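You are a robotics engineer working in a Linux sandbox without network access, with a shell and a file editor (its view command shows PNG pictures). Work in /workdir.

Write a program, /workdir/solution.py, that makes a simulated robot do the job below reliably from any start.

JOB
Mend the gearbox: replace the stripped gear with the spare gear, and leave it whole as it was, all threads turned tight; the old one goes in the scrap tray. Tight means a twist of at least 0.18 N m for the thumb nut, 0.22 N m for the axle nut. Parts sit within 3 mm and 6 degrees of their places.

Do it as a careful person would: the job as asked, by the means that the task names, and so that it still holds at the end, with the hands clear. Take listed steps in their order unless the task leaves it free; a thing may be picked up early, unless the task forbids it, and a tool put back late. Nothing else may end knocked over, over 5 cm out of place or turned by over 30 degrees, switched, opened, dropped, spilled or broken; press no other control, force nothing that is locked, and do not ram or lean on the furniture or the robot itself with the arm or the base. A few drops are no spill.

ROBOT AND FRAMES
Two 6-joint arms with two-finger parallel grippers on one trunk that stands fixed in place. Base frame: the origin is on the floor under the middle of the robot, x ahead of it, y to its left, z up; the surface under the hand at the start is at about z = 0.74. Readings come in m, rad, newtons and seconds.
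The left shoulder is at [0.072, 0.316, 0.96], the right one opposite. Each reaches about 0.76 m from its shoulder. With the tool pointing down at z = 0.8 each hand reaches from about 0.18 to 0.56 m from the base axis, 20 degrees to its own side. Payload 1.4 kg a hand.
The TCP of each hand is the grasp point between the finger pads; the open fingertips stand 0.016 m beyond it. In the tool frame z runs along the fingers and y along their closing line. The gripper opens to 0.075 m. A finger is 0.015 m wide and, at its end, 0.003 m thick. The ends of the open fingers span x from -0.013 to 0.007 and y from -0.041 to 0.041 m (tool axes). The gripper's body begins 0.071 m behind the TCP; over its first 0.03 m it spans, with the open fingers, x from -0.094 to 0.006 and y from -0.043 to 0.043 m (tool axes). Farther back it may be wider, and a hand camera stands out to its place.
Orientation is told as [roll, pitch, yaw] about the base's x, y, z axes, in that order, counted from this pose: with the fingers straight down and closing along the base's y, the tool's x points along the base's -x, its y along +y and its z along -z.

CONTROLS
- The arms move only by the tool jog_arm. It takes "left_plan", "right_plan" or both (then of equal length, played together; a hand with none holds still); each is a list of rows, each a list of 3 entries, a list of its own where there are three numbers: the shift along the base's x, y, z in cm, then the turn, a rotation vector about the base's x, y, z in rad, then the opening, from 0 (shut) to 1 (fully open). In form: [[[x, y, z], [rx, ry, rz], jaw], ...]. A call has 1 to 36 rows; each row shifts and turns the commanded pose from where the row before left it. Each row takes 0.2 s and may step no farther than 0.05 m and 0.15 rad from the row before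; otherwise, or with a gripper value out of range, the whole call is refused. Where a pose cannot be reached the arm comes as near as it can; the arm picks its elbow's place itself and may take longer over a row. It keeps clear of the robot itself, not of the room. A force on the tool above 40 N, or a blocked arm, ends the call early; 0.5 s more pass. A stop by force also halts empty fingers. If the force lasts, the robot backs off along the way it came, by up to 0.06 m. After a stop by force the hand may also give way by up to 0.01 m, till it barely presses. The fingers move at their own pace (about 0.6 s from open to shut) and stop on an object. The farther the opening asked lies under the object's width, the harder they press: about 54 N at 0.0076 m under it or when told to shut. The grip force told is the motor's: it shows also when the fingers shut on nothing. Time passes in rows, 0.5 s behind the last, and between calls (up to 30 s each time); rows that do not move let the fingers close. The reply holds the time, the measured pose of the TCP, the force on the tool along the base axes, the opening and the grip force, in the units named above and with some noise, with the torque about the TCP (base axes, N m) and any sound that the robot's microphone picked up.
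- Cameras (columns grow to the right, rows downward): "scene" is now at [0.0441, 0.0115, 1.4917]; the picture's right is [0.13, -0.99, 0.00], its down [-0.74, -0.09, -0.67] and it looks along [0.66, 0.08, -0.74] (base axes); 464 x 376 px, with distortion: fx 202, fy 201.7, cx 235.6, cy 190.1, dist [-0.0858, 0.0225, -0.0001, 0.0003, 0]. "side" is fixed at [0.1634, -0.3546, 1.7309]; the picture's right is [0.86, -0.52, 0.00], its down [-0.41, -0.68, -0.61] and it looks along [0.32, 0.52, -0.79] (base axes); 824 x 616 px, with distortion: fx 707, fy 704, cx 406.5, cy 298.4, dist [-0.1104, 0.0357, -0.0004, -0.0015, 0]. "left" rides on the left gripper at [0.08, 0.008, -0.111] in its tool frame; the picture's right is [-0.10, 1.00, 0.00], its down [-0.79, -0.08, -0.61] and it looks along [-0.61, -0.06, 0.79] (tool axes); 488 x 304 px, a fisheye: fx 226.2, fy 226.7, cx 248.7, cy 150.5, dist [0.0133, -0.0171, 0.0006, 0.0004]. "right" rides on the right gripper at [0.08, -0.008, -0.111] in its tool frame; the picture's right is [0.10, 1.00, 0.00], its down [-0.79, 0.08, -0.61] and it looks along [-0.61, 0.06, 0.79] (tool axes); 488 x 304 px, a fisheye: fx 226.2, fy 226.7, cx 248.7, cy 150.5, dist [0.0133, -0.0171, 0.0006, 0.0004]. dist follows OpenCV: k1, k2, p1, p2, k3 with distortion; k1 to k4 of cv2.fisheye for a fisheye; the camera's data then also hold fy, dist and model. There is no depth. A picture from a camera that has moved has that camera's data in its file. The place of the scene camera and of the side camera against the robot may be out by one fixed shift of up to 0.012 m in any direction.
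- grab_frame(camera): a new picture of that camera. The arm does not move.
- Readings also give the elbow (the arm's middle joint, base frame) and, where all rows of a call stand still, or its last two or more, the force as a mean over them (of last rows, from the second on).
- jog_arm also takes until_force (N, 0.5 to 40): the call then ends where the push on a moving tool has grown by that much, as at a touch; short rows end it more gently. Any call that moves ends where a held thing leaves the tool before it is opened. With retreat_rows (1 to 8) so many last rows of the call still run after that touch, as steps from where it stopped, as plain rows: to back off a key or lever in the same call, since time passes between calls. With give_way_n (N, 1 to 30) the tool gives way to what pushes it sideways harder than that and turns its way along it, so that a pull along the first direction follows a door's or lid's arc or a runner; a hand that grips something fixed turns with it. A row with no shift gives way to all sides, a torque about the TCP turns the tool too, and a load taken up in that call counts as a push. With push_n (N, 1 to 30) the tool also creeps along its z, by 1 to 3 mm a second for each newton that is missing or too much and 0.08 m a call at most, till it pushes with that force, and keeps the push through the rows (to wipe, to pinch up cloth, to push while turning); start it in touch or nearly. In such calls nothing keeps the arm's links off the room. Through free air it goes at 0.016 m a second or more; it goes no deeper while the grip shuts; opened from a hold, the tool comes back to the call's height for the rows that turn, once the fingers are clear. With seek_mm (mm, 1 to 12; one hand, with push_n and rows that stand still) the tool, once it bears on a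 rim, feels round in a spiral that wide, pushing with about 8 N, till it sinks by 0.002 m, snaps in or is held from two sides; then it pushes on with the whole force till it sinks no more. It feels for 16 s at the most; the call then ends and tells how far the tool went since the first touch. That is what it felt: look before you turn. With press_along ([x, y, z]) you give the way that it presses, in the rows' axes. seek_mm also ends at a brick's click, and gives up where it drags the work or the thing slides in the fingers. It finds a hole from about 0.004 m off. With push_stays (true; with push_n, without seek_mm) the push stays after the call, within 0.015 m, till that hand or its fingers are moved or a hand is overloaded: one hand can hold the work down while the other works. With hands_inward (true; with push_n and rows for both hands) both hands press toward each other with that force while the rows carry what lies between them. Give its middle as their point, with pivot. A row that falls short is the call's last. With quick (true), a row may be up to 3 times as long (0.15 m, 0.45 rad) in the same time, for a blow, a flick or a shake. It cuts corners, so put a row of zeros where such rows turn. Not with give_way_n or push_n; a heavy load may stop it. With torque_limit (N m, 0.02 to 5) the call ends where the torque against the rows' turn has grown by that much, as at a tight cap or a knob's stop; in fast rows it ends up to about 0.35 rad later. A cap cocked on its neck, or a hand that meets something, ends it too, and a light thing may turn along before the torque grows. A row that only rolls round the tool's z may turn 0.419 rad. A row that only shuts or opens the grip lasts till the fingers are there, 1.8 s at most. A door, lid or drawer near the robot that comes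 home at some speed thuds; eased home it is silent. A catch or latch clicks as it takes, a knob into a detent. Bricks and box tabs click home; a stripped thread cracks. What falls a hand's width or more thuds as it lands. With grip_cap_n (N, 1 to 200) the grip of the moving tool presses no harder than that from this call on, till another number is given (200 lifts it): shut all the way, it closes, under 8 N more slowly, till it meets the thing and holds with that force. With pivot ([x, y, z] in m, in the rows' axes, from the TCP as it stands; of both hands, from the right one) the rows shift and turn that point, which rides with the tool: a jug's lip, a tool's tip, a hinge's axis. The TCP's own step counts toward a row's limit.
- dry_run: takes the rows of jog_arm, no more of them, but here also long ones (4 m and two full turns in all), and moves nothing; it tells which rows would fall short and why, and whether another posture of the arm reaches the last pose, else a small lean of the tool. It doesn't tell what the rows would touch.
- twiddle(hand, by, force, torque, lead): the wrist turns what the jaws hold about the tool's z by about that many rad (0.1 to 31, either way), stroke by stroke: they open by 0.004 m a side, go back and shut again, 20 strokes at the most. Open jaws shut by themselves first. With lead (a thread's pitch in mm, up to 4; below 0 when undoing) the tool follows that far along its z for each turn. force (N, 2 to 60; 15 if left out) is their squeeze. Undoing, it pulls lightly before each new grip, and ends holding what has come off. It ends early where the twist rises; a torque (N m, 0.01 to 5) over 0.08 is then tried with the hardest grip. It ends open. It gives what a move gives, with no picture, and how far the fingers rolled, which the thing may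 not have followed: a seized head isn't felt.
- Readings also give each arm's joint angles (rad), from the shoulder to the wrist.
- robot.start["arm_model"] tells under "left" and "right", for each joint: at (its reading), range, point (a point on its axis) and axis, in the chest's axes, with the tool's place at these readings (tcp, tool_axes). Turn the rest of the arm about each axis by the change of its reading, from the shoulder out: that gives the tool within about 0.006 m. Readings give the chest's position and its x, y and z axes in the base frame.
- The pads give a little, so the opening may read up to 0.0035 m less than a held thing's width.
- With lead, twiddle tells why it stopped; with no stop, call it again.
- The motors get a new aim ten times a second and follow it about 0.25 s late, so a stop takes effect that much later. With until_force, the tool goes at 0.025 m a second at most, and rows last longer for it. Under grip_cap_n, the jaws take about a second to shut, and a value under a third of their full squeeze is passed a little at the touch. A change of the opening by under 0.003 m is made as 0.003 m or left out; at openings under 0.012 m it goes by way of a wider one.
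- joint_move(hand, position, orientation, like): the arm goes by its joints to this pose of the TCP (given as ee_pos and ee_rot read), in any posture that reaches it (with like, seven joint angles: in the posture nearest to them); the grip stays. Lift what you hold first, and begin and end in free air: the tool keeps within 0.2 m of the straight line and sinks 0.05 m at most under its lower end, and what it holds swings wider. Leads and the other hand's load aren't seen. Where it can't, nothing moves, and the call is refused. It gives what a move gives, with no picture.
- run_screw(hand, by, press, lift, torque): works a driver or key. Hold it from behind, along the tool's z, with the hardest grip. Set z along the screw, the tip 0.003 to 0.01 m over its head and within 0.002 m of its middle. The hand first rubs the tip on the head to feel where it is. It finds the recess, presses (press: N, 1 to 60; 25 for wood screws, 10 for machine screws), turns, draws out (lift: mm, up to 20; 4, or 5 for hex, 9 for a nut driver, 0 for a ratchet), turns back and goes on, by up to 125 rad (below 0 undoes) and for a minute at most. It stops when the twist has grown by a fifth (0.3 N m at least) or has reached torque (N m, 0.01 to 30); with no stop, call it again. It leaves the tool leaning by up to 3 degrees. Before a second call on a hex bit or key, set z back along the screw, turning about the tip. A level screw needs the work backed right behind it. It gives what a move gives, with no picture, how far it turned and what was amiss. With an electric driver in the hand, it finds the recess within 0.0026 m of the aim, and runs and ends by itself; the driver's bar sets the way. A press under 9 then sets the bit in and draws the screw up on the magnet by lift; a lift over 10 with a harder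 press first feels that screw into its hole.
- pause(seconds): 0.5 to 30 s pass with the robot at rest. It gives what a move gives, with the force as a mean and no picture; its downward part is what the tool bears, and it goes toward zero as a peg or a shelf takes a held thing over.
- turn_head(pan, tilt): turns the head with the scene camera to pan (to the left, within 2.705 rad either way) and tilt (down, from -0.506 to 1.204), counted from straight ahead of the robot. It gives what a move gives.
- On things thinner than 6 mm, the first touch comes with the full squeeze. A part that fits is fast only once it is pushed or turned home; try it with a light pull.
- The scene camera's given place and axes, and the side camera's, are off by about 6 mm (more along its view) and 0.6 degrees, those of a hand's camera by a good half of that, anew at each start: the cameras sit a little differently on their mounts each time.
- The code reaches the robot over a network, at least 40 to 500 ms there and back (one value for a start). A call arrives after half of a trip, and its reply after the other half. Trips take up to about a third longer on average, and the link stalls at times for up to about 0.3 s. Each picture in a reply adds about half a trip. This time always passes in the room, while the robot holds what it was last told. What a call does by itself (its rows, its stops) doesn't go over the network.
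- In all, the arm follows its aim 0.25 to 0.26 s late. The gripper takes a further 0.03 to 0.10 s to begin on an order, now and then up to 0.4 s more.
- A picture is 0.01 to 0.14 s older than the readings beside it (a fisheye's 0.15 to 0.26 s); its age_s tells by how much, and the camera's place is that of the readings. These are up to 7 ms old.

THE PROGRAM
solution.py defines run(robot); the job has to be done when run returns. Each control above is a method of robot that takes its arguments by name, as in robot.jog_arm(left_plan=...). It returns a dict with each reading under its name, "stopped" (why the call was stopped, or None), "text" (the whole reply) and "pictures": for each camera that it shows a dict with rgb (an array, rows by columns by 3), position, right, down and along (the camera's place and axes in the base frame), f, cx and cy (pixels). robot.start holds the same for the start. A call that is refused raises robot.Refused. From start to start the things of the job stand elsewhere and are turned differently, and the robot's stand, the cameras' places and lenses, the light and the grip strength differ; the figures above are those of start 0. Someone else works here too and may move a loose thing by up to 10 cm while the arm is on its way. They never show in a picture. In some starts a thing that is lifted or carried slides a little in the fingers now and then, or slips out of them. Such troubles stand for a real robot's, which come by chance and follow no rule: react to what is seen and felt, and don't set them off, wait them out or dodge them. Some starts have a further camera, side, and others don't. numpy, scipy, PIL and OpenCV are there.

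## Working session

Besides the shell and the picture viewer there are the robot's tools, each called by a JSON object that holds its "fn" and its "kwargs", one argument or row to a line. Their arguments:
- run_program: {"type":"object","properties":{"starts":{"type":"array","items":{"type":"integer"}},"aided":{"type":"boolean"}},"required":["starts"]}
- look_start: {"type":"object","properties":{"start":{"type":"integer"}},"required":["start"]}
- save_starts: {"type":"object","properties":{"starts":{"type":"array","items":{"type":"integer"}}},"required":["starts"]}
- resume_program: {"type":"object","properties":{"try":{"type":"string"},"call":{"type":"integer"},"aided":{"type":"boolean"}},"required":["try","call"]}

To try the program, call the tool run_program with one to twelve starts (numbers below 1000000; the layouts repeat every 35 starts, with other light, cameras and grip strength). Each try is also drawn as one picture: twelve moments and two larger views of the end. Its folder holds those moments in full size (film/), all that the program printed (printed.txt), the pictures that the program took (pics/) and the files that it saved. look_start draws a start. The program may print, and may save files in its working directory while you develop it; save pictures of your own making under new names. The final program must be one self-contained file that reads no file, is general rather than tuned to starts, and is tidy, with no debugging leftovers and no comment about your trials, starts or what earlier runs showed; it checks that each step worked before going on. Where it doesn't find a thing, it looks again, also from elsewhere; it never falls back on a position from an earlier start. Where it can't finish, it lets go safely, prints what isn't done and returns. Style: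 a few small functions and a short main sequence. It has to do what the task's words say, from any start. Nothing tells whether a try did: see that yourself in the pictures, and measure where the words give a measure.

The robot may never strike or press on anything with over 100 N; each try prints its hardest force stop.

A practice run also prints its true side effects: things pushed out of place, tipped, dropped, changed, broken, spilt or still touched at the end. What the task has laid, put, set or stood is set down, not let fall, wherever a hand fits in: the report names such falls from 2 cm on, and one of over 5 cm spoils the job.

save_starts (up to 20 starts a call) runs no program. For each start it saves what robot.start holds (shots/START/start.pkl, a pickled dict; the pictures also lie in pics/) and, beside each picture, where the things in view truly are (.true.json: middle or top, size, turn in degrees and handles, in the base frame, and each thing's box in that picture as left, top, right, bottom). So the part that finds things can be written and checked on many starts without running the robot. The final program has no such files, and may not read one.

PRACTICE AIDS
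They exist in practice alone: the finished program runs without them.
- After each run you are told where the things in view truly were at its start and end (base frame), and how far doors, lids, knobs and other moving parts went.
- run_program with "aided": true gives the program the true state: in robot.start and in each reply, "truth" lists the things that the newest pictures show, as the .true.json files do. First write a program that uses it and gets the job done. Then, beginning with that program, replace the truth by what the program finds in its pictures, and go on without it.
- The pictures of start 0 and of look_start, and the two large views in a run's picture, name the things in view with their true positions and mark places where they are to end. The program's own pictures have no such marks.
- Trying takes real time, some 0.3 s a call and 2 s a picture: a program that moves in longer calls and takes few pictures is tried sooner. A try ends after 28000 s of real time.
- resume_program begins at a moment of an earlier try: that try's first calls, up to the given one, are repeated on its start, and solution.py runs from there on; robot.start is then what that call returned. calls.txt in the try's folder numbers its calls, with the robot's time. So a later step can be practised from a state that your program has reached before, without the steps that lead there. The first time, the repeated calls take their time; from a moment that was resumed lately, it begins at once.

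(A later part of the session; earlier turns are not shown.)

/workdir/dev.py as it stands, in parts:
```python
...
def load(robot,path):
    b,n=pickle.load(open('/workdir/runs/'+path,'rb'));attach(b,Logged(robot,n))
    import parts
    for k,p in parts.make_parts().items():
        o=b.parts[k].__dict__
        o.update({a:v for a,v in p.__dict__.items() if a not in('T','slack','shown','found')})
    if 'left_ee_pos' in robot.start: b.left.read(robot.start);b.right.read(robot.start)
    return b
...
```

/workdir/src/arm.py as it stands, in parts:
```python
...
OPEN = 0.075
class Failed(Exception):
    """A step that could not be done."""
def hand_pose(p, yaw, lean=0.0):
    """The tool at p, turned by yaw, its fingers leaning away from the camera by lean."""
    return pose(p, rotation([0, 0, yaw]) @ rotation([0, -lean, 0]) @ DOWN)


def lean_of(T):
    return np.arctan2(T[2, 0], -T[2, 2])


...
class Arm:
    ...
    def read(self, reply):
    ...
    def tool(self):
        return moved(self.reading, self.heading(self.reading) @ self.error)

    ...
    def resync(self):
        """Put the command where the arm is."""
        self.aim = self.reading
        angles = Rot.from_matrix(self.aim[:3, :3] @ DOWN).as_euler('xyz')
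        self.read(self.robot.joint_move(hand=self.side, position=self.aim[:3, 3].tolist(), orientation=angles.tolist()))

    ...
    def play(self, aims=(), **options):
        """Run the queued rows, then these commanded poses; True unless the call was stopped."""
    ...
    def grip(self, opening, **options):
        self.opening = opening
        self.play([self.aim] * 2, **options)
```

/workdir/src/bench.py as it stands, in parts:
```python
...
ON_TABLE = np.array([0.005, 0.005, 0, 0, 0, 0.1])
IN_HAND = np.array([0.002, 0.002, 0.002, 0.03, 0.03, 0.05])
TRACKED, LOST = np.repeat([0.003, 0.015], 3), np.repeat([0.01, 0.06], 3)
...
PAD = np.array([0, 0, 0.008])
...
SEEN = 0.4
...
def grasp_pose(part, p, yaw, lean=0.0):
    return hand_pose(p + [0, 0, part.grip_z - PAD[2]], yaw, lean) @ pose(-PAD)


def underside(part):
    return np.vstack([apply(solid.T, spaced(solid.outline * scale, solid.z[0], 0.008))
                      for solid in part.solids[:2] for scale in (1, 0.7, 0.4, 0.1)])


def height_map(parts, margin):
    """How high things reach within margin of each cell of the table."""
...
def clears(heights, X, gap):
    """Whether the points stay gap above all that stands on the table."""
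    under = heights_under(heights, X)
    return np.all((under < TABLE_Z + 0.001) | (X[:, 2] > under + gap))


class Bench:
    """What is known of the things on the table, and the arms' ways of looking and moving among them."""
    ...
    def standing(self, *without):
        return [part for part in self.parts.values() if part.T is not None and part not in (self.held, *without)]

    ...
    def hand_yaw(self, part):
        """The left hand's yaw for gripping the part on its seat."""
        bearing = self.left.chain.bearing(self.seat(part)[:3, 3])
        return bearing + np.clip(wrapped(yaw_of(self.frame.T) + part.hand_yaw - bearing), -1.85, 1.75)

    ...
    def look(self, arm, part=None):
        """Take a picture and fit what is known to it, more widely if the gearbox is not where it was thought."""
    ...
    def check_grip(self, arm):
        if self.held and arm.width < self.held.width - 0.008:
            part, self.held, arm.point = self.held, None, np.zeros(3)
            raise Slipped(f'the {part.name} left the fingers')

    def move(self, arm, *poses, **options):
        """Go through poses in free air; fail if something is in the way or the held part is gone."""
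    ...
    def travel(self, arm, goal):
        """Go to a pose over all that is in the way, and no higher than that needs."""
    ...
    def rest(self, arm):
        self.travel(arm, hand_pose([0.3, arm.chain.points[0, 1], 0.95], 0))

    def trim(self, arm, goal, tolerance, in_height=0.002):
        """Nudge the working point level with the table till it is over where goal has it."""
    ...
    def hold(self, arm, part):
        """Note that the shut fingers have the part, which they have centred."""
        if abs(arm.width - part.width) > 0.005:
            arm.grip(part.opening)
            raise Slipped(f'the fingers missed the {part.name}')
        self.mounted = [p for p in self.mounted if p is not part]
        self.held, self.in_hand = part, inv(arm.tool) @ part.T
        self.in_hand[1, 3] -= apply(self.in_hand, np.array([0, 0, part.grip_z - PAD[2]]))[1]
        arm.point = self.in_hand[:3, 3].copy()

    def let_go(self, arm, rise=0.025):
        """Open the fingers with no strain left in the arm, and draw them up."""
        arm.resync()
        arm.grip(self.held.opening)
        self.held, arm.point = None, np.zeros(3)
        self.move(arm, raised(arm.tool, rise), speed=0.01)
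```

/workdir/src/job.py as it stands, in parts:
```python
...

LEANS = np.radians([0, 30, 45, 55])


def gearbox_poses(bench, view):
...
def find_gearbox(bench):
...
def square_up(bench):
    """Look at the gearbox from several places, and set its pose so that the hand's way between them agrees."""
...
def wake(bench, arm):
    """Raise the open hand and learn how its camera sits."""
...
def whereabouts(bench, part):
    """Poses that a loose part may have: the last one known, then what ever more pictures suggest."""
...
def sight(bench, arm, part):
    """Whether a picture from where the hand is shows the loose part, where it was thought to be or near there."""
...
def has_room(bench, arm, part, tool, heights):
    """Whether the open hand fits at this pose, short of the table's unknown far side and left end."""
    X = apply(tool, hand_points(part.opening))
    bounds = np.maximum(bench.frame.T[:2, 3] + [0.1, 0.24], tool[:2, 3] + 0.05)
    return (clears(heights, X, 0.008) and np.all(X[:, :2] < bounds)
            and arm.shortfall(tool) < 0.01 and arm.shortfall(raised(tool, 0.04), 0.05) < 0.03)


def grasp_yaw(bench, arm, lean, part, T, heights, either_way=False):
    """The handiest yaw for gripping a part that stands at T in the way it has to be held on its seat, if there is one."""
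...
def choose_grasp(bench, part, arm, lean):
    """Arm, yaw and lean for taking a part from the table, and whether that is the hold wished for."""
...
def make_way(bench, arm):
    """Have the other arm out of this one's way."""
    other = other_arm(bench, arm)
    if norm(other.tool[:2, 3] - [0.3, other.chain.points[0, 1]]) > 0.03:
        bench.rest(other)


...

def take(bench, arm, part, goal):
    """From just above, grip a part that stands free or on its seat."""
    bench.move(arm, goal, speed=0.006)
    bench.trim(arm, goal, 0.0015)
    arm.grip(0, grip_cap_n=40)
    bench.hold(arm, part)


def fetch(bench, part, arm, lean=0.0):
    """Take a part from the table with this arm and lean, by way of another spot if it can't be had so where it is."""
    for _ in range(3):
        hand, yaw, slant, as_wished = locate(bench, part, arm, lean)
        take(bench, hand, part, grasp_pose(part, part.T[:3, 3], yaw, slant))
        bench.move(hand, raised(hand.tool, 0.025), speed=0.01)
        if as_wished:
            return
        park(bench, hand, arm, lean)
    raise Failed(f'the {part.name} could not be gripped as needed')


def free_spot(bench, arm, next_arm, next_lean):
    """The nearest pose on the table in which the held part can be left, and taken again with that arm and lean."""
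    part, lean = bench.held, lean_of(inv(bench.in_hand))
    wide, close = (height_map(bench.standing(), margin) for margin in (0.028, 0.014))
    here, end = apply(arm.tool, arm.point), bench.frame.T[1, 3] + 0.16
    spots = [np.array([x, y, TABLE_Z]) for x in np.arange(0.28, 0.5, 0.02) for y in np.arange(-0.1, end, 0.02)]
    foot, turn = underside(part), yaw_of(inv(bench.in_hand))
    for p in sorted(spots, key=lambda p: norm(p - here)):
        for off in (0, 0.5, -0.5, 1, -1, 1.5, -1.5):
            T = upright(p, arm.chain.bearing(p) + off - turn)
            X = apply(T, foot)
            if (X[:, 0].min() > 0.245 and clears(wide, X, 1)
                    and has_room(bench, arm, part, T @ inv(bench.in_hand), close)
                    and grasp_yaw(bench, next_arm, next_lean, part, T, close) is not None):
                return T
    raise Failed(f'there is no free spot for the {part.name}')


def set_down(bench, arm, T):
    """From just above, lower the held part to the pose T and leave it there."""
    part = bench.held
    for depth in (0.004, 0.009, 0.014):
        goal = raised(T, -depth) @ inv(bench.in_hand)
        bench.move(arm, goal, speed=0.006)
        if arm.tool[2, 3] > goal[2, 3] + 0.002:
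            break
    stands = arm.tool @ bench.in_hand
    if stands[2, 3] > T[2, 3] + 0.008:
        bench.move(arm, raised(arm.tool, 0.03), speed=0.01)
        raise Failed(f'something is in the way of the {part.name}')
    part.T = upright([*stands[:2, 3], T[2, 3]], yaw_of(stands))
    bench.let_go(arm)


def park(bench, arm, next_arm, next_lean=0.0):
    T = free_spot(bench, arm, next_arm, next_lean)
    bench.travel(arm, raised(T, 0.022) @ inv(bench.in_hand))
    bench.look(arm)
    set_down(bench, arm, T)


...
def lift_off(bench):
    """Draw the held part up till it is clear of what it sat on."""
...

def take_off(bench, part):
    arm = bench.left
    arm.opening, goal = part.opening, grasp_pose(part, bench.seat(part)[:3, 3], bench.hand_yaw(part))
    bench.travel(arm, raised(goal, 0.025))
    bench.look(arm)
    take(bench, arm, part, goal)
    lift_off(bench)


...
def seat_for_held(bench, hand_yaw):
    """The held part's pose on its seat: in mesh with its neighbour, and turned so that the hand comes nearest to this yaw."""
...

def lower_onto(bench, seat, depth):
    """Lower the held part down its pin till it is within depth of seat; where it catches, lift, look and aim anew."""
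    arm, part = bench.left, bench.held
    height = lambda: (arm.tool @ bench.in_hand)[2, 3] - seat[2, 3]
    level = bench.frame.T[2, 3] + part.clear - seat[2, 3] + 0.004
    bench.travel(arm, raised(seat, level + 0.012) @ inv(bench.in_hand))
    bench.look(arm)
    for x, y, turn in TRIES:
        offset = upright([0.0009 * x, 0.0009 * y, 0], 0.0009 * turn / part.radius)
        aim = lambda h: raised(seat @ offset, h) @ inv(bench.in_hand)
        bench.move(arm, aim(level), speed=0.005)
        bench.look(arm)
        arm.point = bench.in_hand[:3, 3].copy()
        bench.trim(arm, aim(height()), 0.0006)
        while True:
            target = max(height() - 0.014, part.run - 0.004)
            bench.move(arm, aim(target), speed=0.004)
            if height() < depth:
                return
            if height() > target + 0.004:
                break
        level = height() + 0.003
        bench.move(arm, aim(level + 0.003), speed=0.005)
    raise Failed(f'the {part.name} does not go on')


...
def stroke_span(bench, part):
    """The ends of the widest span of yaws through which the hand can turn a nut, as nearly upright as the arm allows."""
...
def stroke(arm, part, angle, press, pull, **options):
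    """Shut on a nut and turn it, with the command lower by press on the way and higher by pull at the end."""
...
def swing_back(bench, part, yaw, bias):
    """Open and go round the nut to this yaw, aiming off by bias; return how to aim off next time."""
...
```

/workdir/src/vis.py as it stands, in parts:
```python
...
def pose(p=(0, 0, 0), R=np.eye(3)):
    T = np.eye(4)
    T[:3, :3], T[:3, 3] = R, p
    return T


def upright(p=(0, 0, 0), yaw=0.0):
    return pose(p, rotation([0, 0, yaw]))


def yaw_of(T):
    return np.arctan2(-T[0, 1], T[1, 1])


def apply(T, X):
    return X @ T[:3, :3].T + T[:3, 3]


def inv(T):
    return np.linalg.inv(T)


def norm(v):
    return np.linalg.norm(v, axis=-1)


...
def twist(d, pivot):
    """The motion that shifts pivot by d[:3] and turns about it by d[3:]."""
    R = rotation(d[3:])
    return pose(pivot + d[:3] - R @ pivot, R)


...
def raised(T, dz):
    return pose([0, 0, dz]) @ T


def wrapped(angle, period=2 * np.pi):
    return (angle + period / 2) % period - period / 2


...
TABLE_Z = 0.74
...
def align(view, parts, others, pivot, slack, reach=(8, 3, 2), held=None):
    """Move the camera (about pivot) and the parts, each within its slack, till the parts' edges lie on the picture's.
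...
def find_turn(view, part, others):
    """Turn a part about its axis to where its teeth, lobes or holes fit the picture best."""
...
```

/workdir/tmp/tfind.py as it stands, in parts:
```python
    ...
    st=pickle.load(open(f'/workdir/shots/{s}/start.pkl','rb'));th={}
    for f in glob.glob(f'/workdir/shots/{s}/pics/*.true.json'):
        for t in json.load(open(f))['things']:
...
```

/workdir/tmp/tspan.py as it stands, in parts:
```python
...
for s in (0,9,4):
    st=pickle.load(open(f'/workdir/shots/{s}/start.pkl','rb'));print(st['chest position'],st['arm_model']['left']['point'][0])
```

```bash
cd /workdir
python3 - <<'EOF'
p='src/arm.py';s=open(p).read()
s=s.replace("return np.arctan2(T[2, 0], -T[2, 2])","return np.arctan2(-T[2, 0], -T[2, 2])")
open(p,'w').write(s)

p='src/job.py';s=open(p).read()
s=s.replace('''    return (clears(heights, X, 0.008) and np.all(X[:, :2] < bounds)
''','''    return (clears(heights, X, 0.008) and np.all(X[:, :2] < bounds) and X[-45:, 2].min() > TABLE_Z + 0.012
''')
s=s.replace("    part, lean = bench.held, lean_of(inv(bench.in_hand))\n","    part = bench.held\n")
a=s.index('def take_off');b=s.index('TRIES = ')
s=s[:a]+'''def approach(bench, part, yaw):
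    """Bring the open left hand round a part that is on its pin."""
    arm = bench.left
    make_way(bench, arm)
    arm.opening, goal = part.opening, grasp_pose(part, part.T[:3, 3], yaw)
    bench.travel(arm, raised(goal, 0.025))
    bench.look(arm)
    come_to(bench, arm, goal)


def examine(bench, view, part, slack):
    """Fit one part to a picture whose camera is placed already; whether it shows there."""
    others, part.slack = bench.standing(part), slack
    align(view, [part], others, view.T[:3, 3], np.zeros(6))
    if not part.is_long:
        find_turn(view, part, others)
        align(view, [part], others, view.T[:3, 3], np.zeros(6))
    return part.found > SEEN and part.shown > 15


def height_on_pin(bench, part):
    """How far above its seat a part is on its pin, as the left hand sees it from where it is; None if it is not there."""
    bench.mounted = [p for p in bench.mounted if p is not part]
    seat, part.T, best = bench.seat(part), None, (0, None)
    view = bench.look(bench.left)
    for height in np.arange(0, part.clear - part.seat[2, 3], 0.005):
        part.T = raised(seat, height)
        if examine(bench, view, part, ON_PIN) and part.found > best[0]:
            best = part.found, part.T
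        if best[0] > 0.6:
            break
    part.T = best[1]
    return None if part.T is None else part.T[2, 3] - seat[2, 3]


'''+s[b:]
s=s.replace('''def take(bench, arm, part, goal):
    """From just above, grip a part that stands free or on its seat."""
    bench.move(arm, goal, speed=0.006)
    bench.trim(arm, goal, 0.0015)
    arm.grip(0, grip_cap_n=40)
    bench.hold(arm, part)
''','''def come_to(bench, arm, goal):
    bench.move(arm, goal, speed=0.006)
    bench.trim(arm, goal, 0.0015)


def take(bench, arm, part):
    arm.grip(0, grip_cap_n=200)
    bench.hold(arm, part)
''')
s=s.replace('''        take(bench, hand, part, grasp_pose(part, part.T[:3, 3], yaw, slant))
''','''        come_to(bench, hand, grasp_pose(part, part.T[:3, 3], yaw, slant))
        take(bench, hand, part)
''')
s=s.replace('''def lower_onto(bench, seat, depth):
    """Lower the held part down its pin till it is within depth of seat; where it catches, lift, look and aim anew."""
    arm, part = bench.left, bench.held
''','''def lower_onto(bench, hand_yaw):
    """Lower the held part down its pin, to its seat or a nut to its thread; where it catches, lift, look and aim anew."""
    arm, part, seat = bench.left, bench.held, seat_for_held(bench, hand_yaw)
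''')
s=s.replace('''    bench.travel(arm, raised(seat, level + 0.012) @ inv(bench.in_hand))
    bench.look(arm)
''','''    bench.travel(arm, raised(seat, level + 0.012) @ inv(bench.in_hand))
    check_hold(bench, arm)
    seat = seat_for_held(bench, hand_yaw)
''')
s=s.replace("            if height() < depth:\n                return\n","            if height() < part.run + 0.002:\n                part.T = raised(seat, part.run)\n                return\n")
s=s.replace('''def park(bench, arm, next_arm, next_lean=0.0):
    T = free_spot(bench, arm, next_arm, next_lean)
    bench.travel(arm, raised(T, 0.022) @ inv(bench.in_hand))
    bench.look(arm)
''','''def check_hold(bench, arm):
    """See how the held part sits in the fingers, in which it may have turned or slid."""
    part, view, best = bench.held, bench.look(arm), (-1, None)
    for slide in (0, 0.005, 0.01):
        part.T = arm.tool @ pose([0, 0, slide]) @ bench.in_hand
        examine(bench, view, part, IN_HAND)
        best = max(best, (part.found, part.T), key=lambda entry: entry[0])
        if part.found > SEEN:
            break
    bench.in_hand = inv(arm.tool) @ best[1]
    arm.point = bench.in_hand[:3, 3].copy()


def park(bench, arm, next_arm, next_lean=0.0):
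    T = free_spot(bench, arm, next_arm, next_lean)
    bench.travel(arm, raised(T, 0.022) @ inv(bench.in_hand))
    check_hold(bench, arm)
''')
s+='''

def unscrew(bench, part):
    """Undo a nut stroke by stroke, with a light pull after each, and end holding it."""
    arm, bias, (first, last) = bench.left, np.zeros(3), stroke_span(bench, part)
    approach(bench, part, first)
    bench.mounted = [p for p in bench.mounted if p is not part]
    top, step = bench.seat(part)[2, 3] + part.run, part.pitch * (last - first) / (2 * np.pi)
    for _ in range(int(1.6 * part.run / step)):
        start = arm.tool
        if stroke(arm, part, last - first, 0, 0.008) and arm.tool[2, 3] > start[2, 3] + 0.005 \\
                and part.T[2, 3] > top - 0.002:
            part.T = arm.tool @ inv(start) @ part.T
            return bench.hold(arm, part)
        part.T = raised(part.T, min(step, top - part.T[2, 3]))
        bias = swing_back(bench, part, first, bias)
    raise Failed(f'the {part.name} does not come off its thread')


def tighten(arm, part, room):
    """Grip a nut and turn it on in small steps, through room at most; whether its twist grew to TIGHT."""
    arm.grip(0, grip_cap_n=200)
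    start, torques = arm.reading, [0.0]
    for angle in np.arange(0.07, min(room, 0.9), 0.05):
        arm.play([twist(np.r_[0, 0, 0, 0, 0, -angle], part.T[:3, 3]) @ start] * 2)
        torques.append(arm.torque[2])
        if min(torques[-2:]) > TIGHT:
            return True
        if arm.stopped or angle > 0.2 and max(torques) < 0.2:
            break
    return False


def screw_on(bench, part):
    """Set the held nut on its thread, run it down and turn it tight."""
    arm, bias, (last, first) = bench.left, np.zeros(3), stroke_span(bench, part)
    lower_onto(bench, first)
    bench.held, arm.point = None, np.zeros(3)
    bottom, step = bench.seat(part)[2, 3], part.pitch * (first - last) / (2 * np.pi)
    for _ in range(int(1.6 * part.run / step)):
        start = arm.tool
        ran_free = stroke(arm, part, last - first, 0.002, 0, torque_limit=0.25)
        turned = -wrapped(yaw_of(arm.tool) - yaw_of(start) - (last - first) / 2) - (last - first) / 2
        part.T = raised(part.T, -min(part.pitch * turned / (2 * np.pi), part.T[2, 3] - bottom))
        bias = swing_back(bench, part, first, bias)
        if not ran_free and part.T[2, 3] < bottom + part.run / 2:
            if tighten(arm, part, first - last):
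                return bench.let_go(arm, part)
            swing_back(bench, part, first, np.zeros(3))
    raise Failed(f'the {part.name} does not get tight')


# ---------------------------------------------------------------- the job

def survey(bench):
    """Wake both arms, and find the gearbox, the spare gear and the tray."""
    for arm in (bench.right, bench.left):
        wake(bench, arm)
    bench.rest(bench.right)
    find_gearbox(bench)
    square_up(bench)
    bench.travel(bench.left, hand_pose([0.26, 0.42, 0.97], 0.5))
    for name in ('tray', 'spare gear'):
        bench.parts[name].T = next(whereabouts(bench, bench.parts[name]))


def overlook(bench):
    """Put the open left hand where its camera shows the whole gearbox."""
    make_way(bench, bench.left)
    bench.left.opening = OPEN
    bench.travel(bench.left, hand_pose(bench.frame.T[:3, 3] + [-0.04, -0.04, 0.2], 0, 0.15))


def take_off(bench, part):
    """Take a part off the gearbox and end holding it; False if it lies elsewhere already."""
    if part not in bench.mounted:
        overlook(bench)
        if height_on_pin(bench, part) is None:
            return False
    if part.pitch:
        unscrew(bench, part)
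    else:
        approach(bench, part, bench.hand_yaw(part))
        take(bench, bench.left, part)
    lift_off(bench)
    return True


def put_aside(bench, part):
    if not take_off(bench, part):
        fetch(bench, part, bench.left)
    park(bench, bench.left, bench.left)


def way_into_tray(bench, part, T):
    """Arm, yaw and lean with which a part can be stood at T."""
    heights = height_map(bench.standing(part, bench.parts['tray']), 0.006)
    for lean in LEANS:
        for arm in (bench.left, bench.right):
            yaw = grasp_yaw(bench, arm, lean, part, T, heights)
            if yaw is not None:
                return arm, yaw, lean
    raise Failed('the scrap tray is out of reach')


def scrap(bench, part):
    """Take the stripped gear off and stand it in the tray, with a new grip if the left hand can't reach there as it is."""
    tray = bench.parts['tray']
    holder = bench.left if take_off(bench, part) else None
    for tray.T in whereabouts(bench, tray):
        for _ in range(3):
            guess = raised(tray.T, TRAY_FLOOR)
            arm, yaw, lean = way_into_tray(bench, part, guess)
            if holder is not arm or abs(lean_of(inv(bench.in_hand)) - lean) > 0.2:
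                if holder:
                    park(bench, holder, arm, lean)
                fetch(bench, part, arm, lean)
                holder = arm
            turn = yaw - yaw_of(inv(bench.in_hand))
            bench.travel(arm, raised(upright(guess[:3, 3], turn), 0.045) @ inv(bench.in_hand))
            check_hold(bench, arm)
            if not sight(bench, arm, tray):
                break
            if norm(tray.T[:2, 3] - guess[:2, 3]) < 0.012:
                return set_down(bench, arm, raised(upright(tray.T[:3, 3], turn), TRAY_FLOOR))


def put_on(bench, part):
    """Fetch a part, put it on its seat, a nut turned tight, and see that it sits there."""
    arm = bench.left
    if part.T is not None and norm(part.T[:2, 3] - bench.seat(part)[:2, 3]) > 0.03 or not take_off(bench, part):
        fetch(bench, part, arm)
    if part.pitch:
        screw_on(bench, part)
    else:
        lower_onto(bench, bench.hand_yaw(part))
        bench.let_go(arm, part)
    height = height_on_pin(bench, part)
    if height is None or height > 0.0025:
        raise Failed(f'the {part.name} is not on its seat')
    part.T = upright(bench.seat(part)[:3, 3], yaw_of(bench.seat(part) if part.is_long else part.T))
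    bench.mounted.append(part)


def free_hands(bench):
    """Set down what is held, open both hands and raise them from the work."""
    for arm in (bench.left, bench.right):
        arm.resync()
        if bench.held and abs(arm.width - bench.held.width) < 0.005:
            if arm is bench.left and norm((apply(arm.tool, arm.point) - bench.seat(bench.held)[:3, 3])[:2]) < 0.01:
                lift_off(bench)
            park(bench, arm, arm)
        arm.grip(min(OPEN, max(arm.width + 0.015, 0.04)))
        if arm.tool[2, 3] < 0.92:
            bench.move(arm, raised(arm.tool, 0.03), speed=0.01)


def insist(bench, step, *parts):
    """Do a step, beginning it anew a few times if something goes wrong."""
    for tries_left in (3, 2, 1, 0):
        try:
            return step(bench, *parts)
        except Failed as trouble:
            if not tries_left:
                raise
            print(f'Trying again: {trouble}.')
            free_hands(bench)


def mend(bench):
    parts = bench.parts
    over_the_gear = [parts[name] for name in ('output gear', 'bridge', 'far thumb nut', 'near thumb nut',
                                              'wheel', 'spacer', 'axle nut')]
    insist(bench, survey)
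    for part in reversed(over_the_gear):
        insist(bench, put_aside, part)
    insist(bench, scrap, parts['stripped gear'])
    for part in [parts['spare gear']] + over_the_gear:
        insist(bench, put_on, part)
    bench.rest(bench.left)
'''
s=s.replace("bench.let_go(arm)\n","bench.let_go(arm, part)\n")
s=s.replace("LEANS = np.radians([0, 30, 45, 55])","LEANS = np.radians([0, 30, 45, 55])\nTRAY_FLOOR = 0.004\nTIGHT = 0.44  # N m as read, with the wrist's friction")
open(p,'w').write(s)

p='src/bench.py';s=open(p).read()
s=s.replace('''    def let_go(self, arm, rise=0.025):''','''    def let_go(self, arm, part):''').replace("arm.grip(self.held.opening)\n        self.held, arm.point = None, np.zeros(3)\n        self.move(arm, raised(arm.tool, rise), speed=0.01)","arm.grip(part.opening)\n        self.held, arm.point = None, np.zeros(3)\n        self.move(arm, raised(arm.tool, 0.028), speed=0.01)")
s=s.replace("IN_HAND = np","ON_PIN = np.array([0.0007, 0.0007, 0.003, 0.02, 0.02, 0.03])\nIN_HAND = np")
s=s.replace("            part, self.held, arm.point = self.held, None, np.zeros(3)\n","            part, self.held, arm.point = self.held, None, np.zeros(3)\n            part.T = None\n")
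open(p,'w').write(s)
EOF
python3 - <<'EOF'
import json,glob
j=json.load(open(sorted(glob.glob('/workdir/shots/3/pics/*scene*.true.json'))[0]));print(json.dumps(j)[:1200])
EOF
cat tmp/treach.py | head -40
```

```text
{"time_s": 0.0, "things": [{"name": "spare gear", "centre": [0.459, 0.18, 0.754], "size": [0.054, 0.054, 0.029], "yaw": -82.0, "tilt": 0, "foot_top_z": [0.74, 0.769], "box": [224, 195, 237, 208]}, {"name": "output gear", "centre": [0.457, 0.4, 0.827], "size": [0.064, 0.064, 0.078], "yaw": -90.0, "tilt": 0, "foot_top_z": [0.788, 0.866]}, {"name": "drive wheel", "centre": [0.457, 0.4, 0.854], "size": [0.118, 0.12, 0.036], "yaw": -90.0, "tilt": 0, "foot_top_z": [0.836, 0.872], "box": [157, 158, 190, 187]}, {"name": "bearing bridge", "centre": [0.457, 0.367, 0.809], "size": [0.189, 0.042, 0.01], "yaw": -90.0, "tilt": 0, "foot_top_z": [0.804, 0.814], "box": [168, 176, 209, 192]}, {"name": "spacer", "centre": [0.457, 0.4, 0.877], "size": [0.029, 0.029, 0.009], "yaw": -90.0, "tilt": 0, "foot_top_z": [0.873, 0.882]}, {"name": "thumb nut", "centre": [0.457, 0.448, 0.821], "size": [0.026, 0.026, 0.015], "yaw": -90.0, "tilt": 0, "foot_top_z": [0.814, 0.829]}, {"name": "thumb nut", "centre": [0.457, 0.287, 0.821], "size": [0.026, 0.026, 0.015], "yaw": -90.0, "tilt": 0, "foot_top_z": [0.814, 0.829], "box": [199, 179, 207, 187]}, {"name": "axle nut", "centre": [0.457, 0.4, 0.891], "size": [0.037
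import sys;sys.path.insert(0,'/workdir/src')
from bench import *
import pickle
st=pickle.load(open('/workdir/shots/0/start.pkl','rb'));c=Chain(st,'left')
for g in((.507,.35),(.507,.25),(.507,.15),(.457,.4),(.457,.25)):
    for z in(.902,.912,.945):
        out=''
        for yaw in np.radians(np.arange(-130,131,10)):
            T=hand_pose([*g,z],yaw);b=c.bearing(T[:3,3]);q,m=c.inverse(T,np.array([-b,.7,1.4,1,1.57,yaw-b]),.03)
            e=norm(difference(c.forward(q)[0],T)[3:]);out+=' .' if c.reaches(T) else '%2d'%min(99,round(np.degrees(e)))
            out+=' '
        print(g,z,out)
```

```bash
cd /workdir && cat > tmp/tplan.py <<'EOF'
import sys;sys.path.insert(0,'/workdir/src')
from job import *
import pickle,json,glob,time
class Rb: pass
def things(s):
    T={}
    for f in glob.glob(f'/workdir/shots/{s}/pics/*.true.json'):
        for t in json.load(open(f))['things']:
            T.setdefault(t['name'],t)
    return T
ims=[]
for s in (list(map(int,sys.argv[1:])) or range(35)):
    r=Rb();r.start=pickle.load(open(f'/workdir/shots/{s}/start.pkl','rb'));b=Bench(r);P=b.parts;T=things(s)
    c=lambda t:t.get('centre',t.get('top'))
    b.frame.T=upright([*c(T['drive wheel'])[:2],.74])
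    for p in P.values(): p.T=b.seat(p)
    if 'spare gear' in T: P['spare gear'].T=upright([*c(T['spare gear'])[:2],.74])
    else: P['spare gear'].T=None
    P['tray'].T=upright([*c(T['scrap tray'])[:2],.74],np.radians(T['scrap tray']['yaw']))
    t0=time.time();out=[]
    def hold(p,arm,yaw,lean=0):
        tool=grasp_pose(p,p.T[:3,3],yaw,lean);arm.reading=tool;b.held=p;b.in_hand=inv(tool)@p.T;arm.point=b.in_hand[:3,3].copy()
    def drop(arm,T): b.held.T=T;b.held=None;arm.point=np.zeros(3)
    D=lambda a:int(round(np.degrees(a)))
    try:
        for n in('axle nut','spacer','wheel','near thumb nut','far thumb nut','bridge','output gear'):
            p=P[n];hold(p,b.left,stroke_span(b,p)[1] if p.pitch else b.hand_yaw(p));drop(b.left,free_spot(b,b.left,b.left,0))
        p=P['stripped gear'];hold(p,b.left,b.hand_yaw(p))
        arm,yaw,lean=way_into_tray(b,p,raised(P['tray'].T,.004));out.append(f'tray {arm.side} {D(yaw)} lean {D(lean)}')
        if arm is not b.left or lean: drop(b.left,free_spot(b,b.left,arm,lean));out.append(str(p.T[:2,3].round(2)))
        im=height_map(b.standing(),0);b.held=None;p.T=raised(P['tray'].T,.004)
        for n in('spare gear','output gear','bridge','far thumb nut','near thumb nut','wheel','spacer','axle nut'):
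            p=P[n];g=choose_grasp(b,p,b.left,0)
            if g is None: out.append(n+' NO GRASP');continue
            if not g[3]:
                out.append(f'{n} relay {g[0].side} {D(g[1])} lean {D(g[2])}');hold(p,g[0],g[1],g[2]);drop(g[0],free_spot(b,g[0],b.left,0));out.append(str(p.T[:2,3].round(2)))
            p.T=b.seat(p)
        im=np.clip((im-.74)*2500+50*(im>.741),0,255).astype(np.uint8)[90:380,170:700][::-1,::-1].copy();cv2.putText(im,str(s),(5,20),0,.7,255,2);ims.append(np.pad(im,1,constant_values=128))
    except Failed as e: out.append('FAILED '+str(e))
    print(s,b.frame.T[:2,3],'%.0fs'%(time.time()-t0),*out,flush=True)
while len(ims)%4: ims.append(ims[0]*0)
cv2.imwrite('/workdir/tmp/a.png',cv2.resize(np.vstack([np.hstack(ims[i:i+4]) for i in range(0,len(ims),4)]),None,fx=.6,fy=.6,interpolation=cv2.INTER_AREA))
EOF
python3 tmp/tplan.py
```

```text
0 [0.507 0.35 ] 2s tray right -88 lean 0 [0.38 0.08] spare gear relay left 36 lean 45 [ 0.48 -0.02]
1 [0.457 0.35 ] 1s tray right 2 lean 30 [0.3  0.24]
2 [0.457 0.35 ] 1s tray right 7 lean 45 [0.3  0.32] spare gear relay left 0 lean 30 [0.48 0.  ]
3 [0.457 0.4  ] 1s tray left -52 lean 45 [0.28 0.4 ]
4 [0.507 0.25 ] 1s tray right 1 lean 30 [0.28 0.2 ] spare gear relay left 0 lean 30 [ 0.46 -0.06]
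5 [0.457 0.35 ] 1s tray left -16 lean 45 [0.28 0.3 ]
6 [0.457 0.25 ] 2s tray right 86 lean 0 FAILED there is no free spot for the stripped gear
7 [0.457 0.35 ] 1s tray left -33 lean 45 [0.3  0.32]
8 [0.507 0.25 ] 2s tray right 2 lean 30 [0.28 0.2 ] spare gear relay left 36 lean 45 [ 0.44 -0.08]
9 [0.507 0.15 ] 1s tray right 5 lean 0 FAILED there is no free spot for the stripped gear
10 [0.457 0.35 ] 1s tray left -25 lean 45 [0.3  0.32] spare gear relay left 0 lean 30 [ 0.42 -0.02]
11 [0.507 0.25 ] 1s tray right -2 lean 30 [ 0.46 -0.04]
12 [0.457 0.3  ] 1s tray left -44 lean 45 [0.36 0.  ] spare gear relay left 0 lean 30 [ 0.42 -0.06]
13 [0.507 0.25 ] 1s tray right 0 lean 0 [0.32 0.04] spare gear relay left 0 lean 30 [ 0.42 -0.08]
14 [0.457 0.3  ] 1s tray right 86 lean 30 [0.36 0.  ] spare gear relay left 36 lean 45 [0.36 0.  ]
15 [0.457 0.25 ] 1s tray right 84 lean 0 [0.42 0.  ] spare gear relay left 0 lean 30 [ 0.48 -0.02]
16 [0.507 0.3  ] 1s tray right -86 lean 0 [0.28 0.12] spare gear relay left 0 lean 30 [ 0.48 -0.02]
17 [0.457 0.25 ] 1s tray right 89 lean 0 [ 0.46 -0.02]
18 [0.507 0.35 ] 1s tray right 3 lean 45 [0.38 0.08] spare gear relay left 0 lean 30 [ 0.48 -0.02]
19 [0.457 0.3  ] 1s tray right 78 lean 0 [0.34 0.  ] spare gear relay left -36 lean 45 [ 0.44 -0.08]
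20 [0.507 0.3  ] 1s tray right 22 lean 45 [0.32 0.14]
21 [0.457 0.35 ] 1s tray left -10 lean 45 [0.3  0.32] spare gear relay left 0 lean 30 [ 0.48 -0.02]
22 [0.507 0.3  ] 1s tray right -5 lean 30 [0.48 0.02] spare gear relay left 36 lean 45 [0.48 0.02]
23 [0.507 0.25 ] 1s tray left -25 lean 45 [0.28 0.2 ] spare gear relay left 0 lean 30 [ 0.46 -0.06]
24 [0.507 0.25 ] 2s tray right 60 lean 0 [0.32 0.04] spare gear relay left 0 lean 30 [ 0.46 -0.06]
25 [0.457 0.35 ] 5s tray right -73 lean 0 [0.3  0.06] spare gear relay left 0 lean 30 [0.3  0.32]
26 [0.507 0.25 ] 2s tray right -4 lean 45 [0.28 0.2 ] spare gear relay left 36 lean 45 [ 0.44 -0.08]
27 [0.507 0.25 ] 1s tray right -85 lean 30 [0.3  0.08]
28 [0.507 0.25 ] 1s tray right -1 lean 30 [0.28 0.2 ] spare gear relay left 0 lean 30 [ 0.46 -0.06]
29 [0.507 0.25 ] 3s tray right -1 lean 0 [0.32 0.04] spare gear relay left 0 lean 30 [ 0.46 -0.06]
30 [0.457 0.3  ] 1s tray right -5 lean 30 [0.28 0.02]
31 [0.457 0.35 ] 1s tray right 86 lean 30 [0.28 0.16]
32 [0.507 0.3  ] 1s tray right 0 lean 30 [0.32 0.08]
33 [0.457 0.3  ] 1s tray right 21 lean 45 [0.36 0.  ] spare gear relay left 0 lean 30 [0.48 0.44]
34 [0.457 0.3  ] 1s tray right -85 lean 30 [0.36 0.  ] spare gear relay left 0 lean 30 [0.48 0.44]
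```

View /workdir/tmp/a.png

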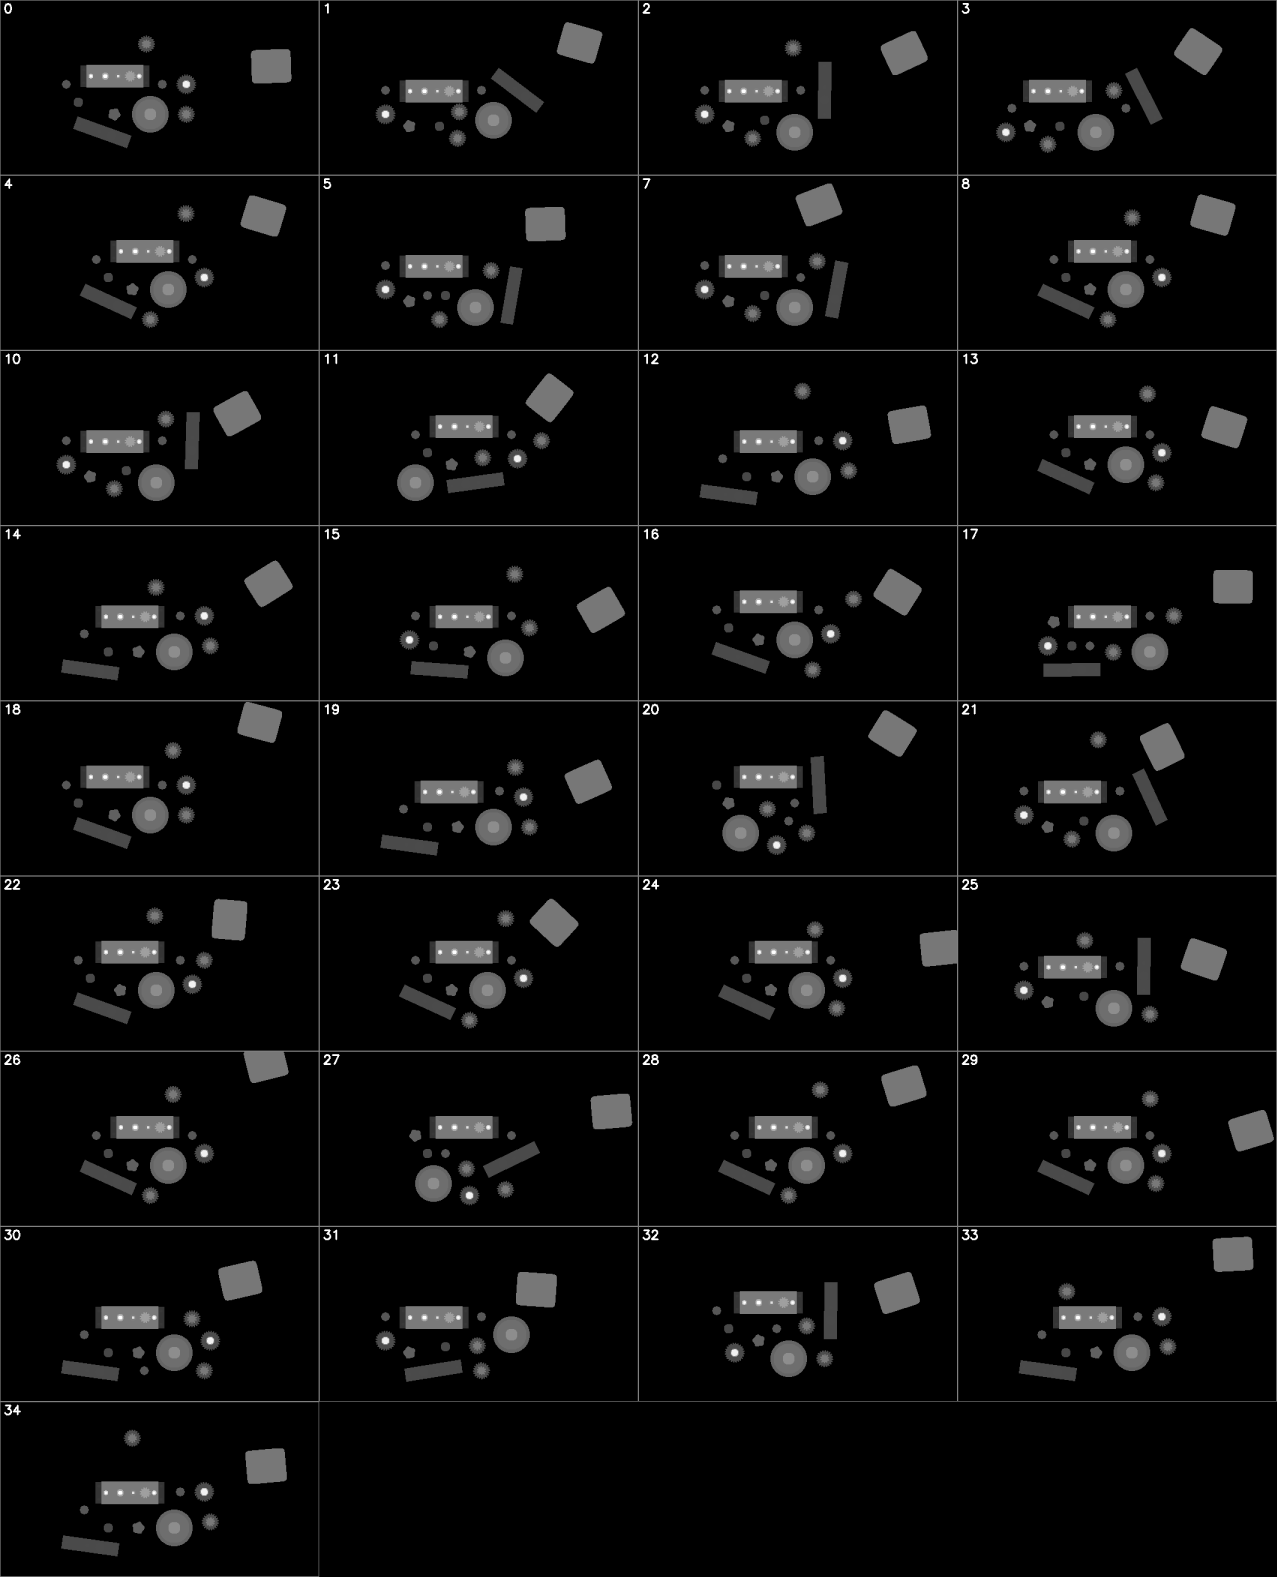

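```bash
cd /workdir && python3 - <<'EOF'
p='src/job.py';s=open(p).read()
s=s.replace('''    """The nearest pose on the table in which the held part can be left, and taken again with that arm and lean."""
    part = bench.held
    wide, close = (height_map(bench.standing(), margin) for margin in (0.028, 0.014))
    here, end = apply(arm.tool, arm.point), bench.frame.T[1, 3] + 0.16
    spots = [np.array([x, y, TABLE_Z]) for x in np.arange(0.28, 0.5, 0.02) for y in np.arange(-0.1, end, 0.02)]
    foot, turn = underside(part), yaw_of(inv(bench.in_hand))
    for p in sorted(spots, key=lambda p: norm(p - here)):
''','''    """A pose on the table in which the held part can be left, and taken again with that arm and lean.

    It is near by, and only for a hand-over in the strip that both arms reach."""
    part, handing_over = bench.held, bench.right in (arm, next_arm)
    wide, close = (height_map(bench.standing(), margin) for margin in (0.028, 0.014))
    here, end = apply(arm.tool, arm.point), 0.09 if handing_over else bench.frame.T[1, 3] + 0.23 - part.radius / 2
    spots = [np.array([x, y, TABLE_Z]) for x in np.arange(0.28, 0.5, 0.02) for y in np.arange(-0.16, end, 0.02)]
    foot, turn = underside(part), yaw_of(inv(bench.in_hand))
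    for p in sorted(spots, key=lambda p: norm(p - here) + 2 * max(0, (0.04 if handing_over else 0.16) - p[1])):
''')
s=s.replace("if (X[:, 0].min() > 0.245 and clears(wide, X, 1)","if (X[:, 0].min() > 0.245 and X[:, 1].max() < bench.frame.T[1, 3] + 0.24 and clears(wide, X, 1)")
s=s.replace("0.09 if handing_over else bench.frame.T[1, 3] + 0.23 - part.radius / 2","0.09 if handing_over else 0.6")
s=s.replace("hand_pose([0.26, 0.42, 0.97], 0.5)","hand_pose([0.26, bench.frame.T[1, 3] + 0.1, 0.97], 0)")
open(p,'w').write(s)
EOF
python3 tmp/tplan.py
```

```text
0 [0.507 0.35 ] 2s tray right -88 lean 0 [0.44 0.08] spare gear relay left 36 lean 45 [0.4  0.14]
1 [0.457 0.35 ] 1s tray right 2 lean 30 [0.46 0.08]
2 [0.457 0.35 ] 1s tray right 7 lean 45 [0.46 0.08] spare gear relay left 0 lean 30 [0.48 0.08]
3 [0.457 0.4  ] 1s tray left -52 lean 45 [0.38 0.16]
4 [0.507 0.25 ] 1s tray right 1 lean 30 [0.44 0.06] spare gear relay left 0 lean 30 [0.44 0.06]
5 [0.457 0.35 ] 1s tray left -16 lean 45 [0.28 0.56]
6 [0.457 0.25 ] 1s tray right 86 lean 0 FAILED there is no free spot for the stripped gear
7 [0.457 0.35 ] 1s tray left -33 lean 45 [0.28 0.56]
8 [0.507 0.25 ] 1s tray right 2 lean 30 [0.44 0.06] spare gear relay left 36 lean 45 [0.48 0.04]
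9 [0.507 0.15 ] 1s tray right 5 lean 0 [ 0.28 -0.04] spare gear relay left -36 lean 45 [0.48 0.36]
10 [0.457 0.35 ] 1s tray left -25 lean 45 [0.28 0.34] spare gear relay left 0 lean 30 [0.48 0.08]
11 [0.507 0.25 ] 1s tray right -2 lean 30 [0.48 0.04]
12 [0.457 0.3  ] 1s tray left -44 lean 45 [0.46 0.1 ] spare gear relay left 0 lean 30 [0.48 0.1 ]
13 [0.507 0.25 ] 1s tray right 0 lean 0 [0.44 0.06] spare gear relay left 0 lean 30 [0.44 0.06]
14 [0.457 0.3  ] 1s tray right 86 lean 30 [0.46 0.08] spare gear relay left 36 lean 45 [0.48 0.08]
15 [0.457 0.25 ] 1s tray right 84 lean 0 [0.38 0.06] spare gear relay left 0 lean 30 [0.48 0.04]
16 [0.507 0.3  ] 2s tray right -86 lean 0 [0.44 0.08] spare gear relay left -36 lean 30 [0.48 0.08]
17 [0.457 0.25 ] 1s tray right 89 lean 0 [ 0.46 -0.02]
18 [0.507 0.35 ] 1s tray right 3 lean 45 [0.48 0.08] spare gear relay left 0 lean 30 [0.4  0.14]
19 [0.457 0.3  ] 1s tray right 78 lean 0 [0.44 0.08] spare gear relay left 0 lean 30 [0.48 0.1 ]
20 [0.507 0.3  ] 1s tray right 22 lean 45 [0.48 0.08]
21 [0.457 0.35 ] 1s tray left -10 lean 45 [0.28 0.34] spare gear relay left 0 lean 30 [0.28 0.34]
22 [0.507 0.3  ] 1s tray right -5 lean 30 [0.48 0.08] spare gear relay left 36 lean 45 [0.48 0.08]
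23 [0.507 0.25 ] 1s tray left -25 lean 45 [0.44 0.06] spare gear relay left 0 lean 30 [0.44 0.06]
24 [0.507 0.25 ] 1s tray right 60 lean 0 [0.44 0.06] spare gear relay left 0 lean 30 [0.44 0.06]
25 [0.457 0.35 ] 1s tray right -73 lean 0 [0.44 0.08] spare gear relay left 0 lean 30 [0.28 0.34]
26 [0.507 0.25 ] 1s tray right -4 lean 45 [0.44 0.06] spare gear relay left 36 lean 45 [0.48 0.04]
27 [0.507 0.25 ] 1s tray right -85 lean 30 [0.48 0.04]
28 [0.507 0.25 ] 1s tray right -1 lean 30 [0.44 0.06] spare gear relay left 0 lean 30 [0.44 0.06]
29 [0.507 0.25 ] 1s tray right -1 lean 0 [0.44 0.06] spare gear relay left 0 lean 30 [0.44 0.06]
30 [0.457 0.3  ] 1s tray right -5 lean 30 [0.36 0.08]
31 [0.457 0.35 ] 1s tray right 86 lean 30 [0.46 0.08]
32 [0.507 0.3  ] 1s tray right 0 lean 30 [0.48 0.06]
33 [0.457 0.3  ] 1s tray right 21 lean 45 [0.46 0.08] spare gear relay left 0 lean 30 [0.48 0.1 ]
34 [0.457 0.3  ] 1s tray right -85 lean 30 [0.46 0.08] spare gear relay left 0 lean 30 [0.48 0.1 ]
```

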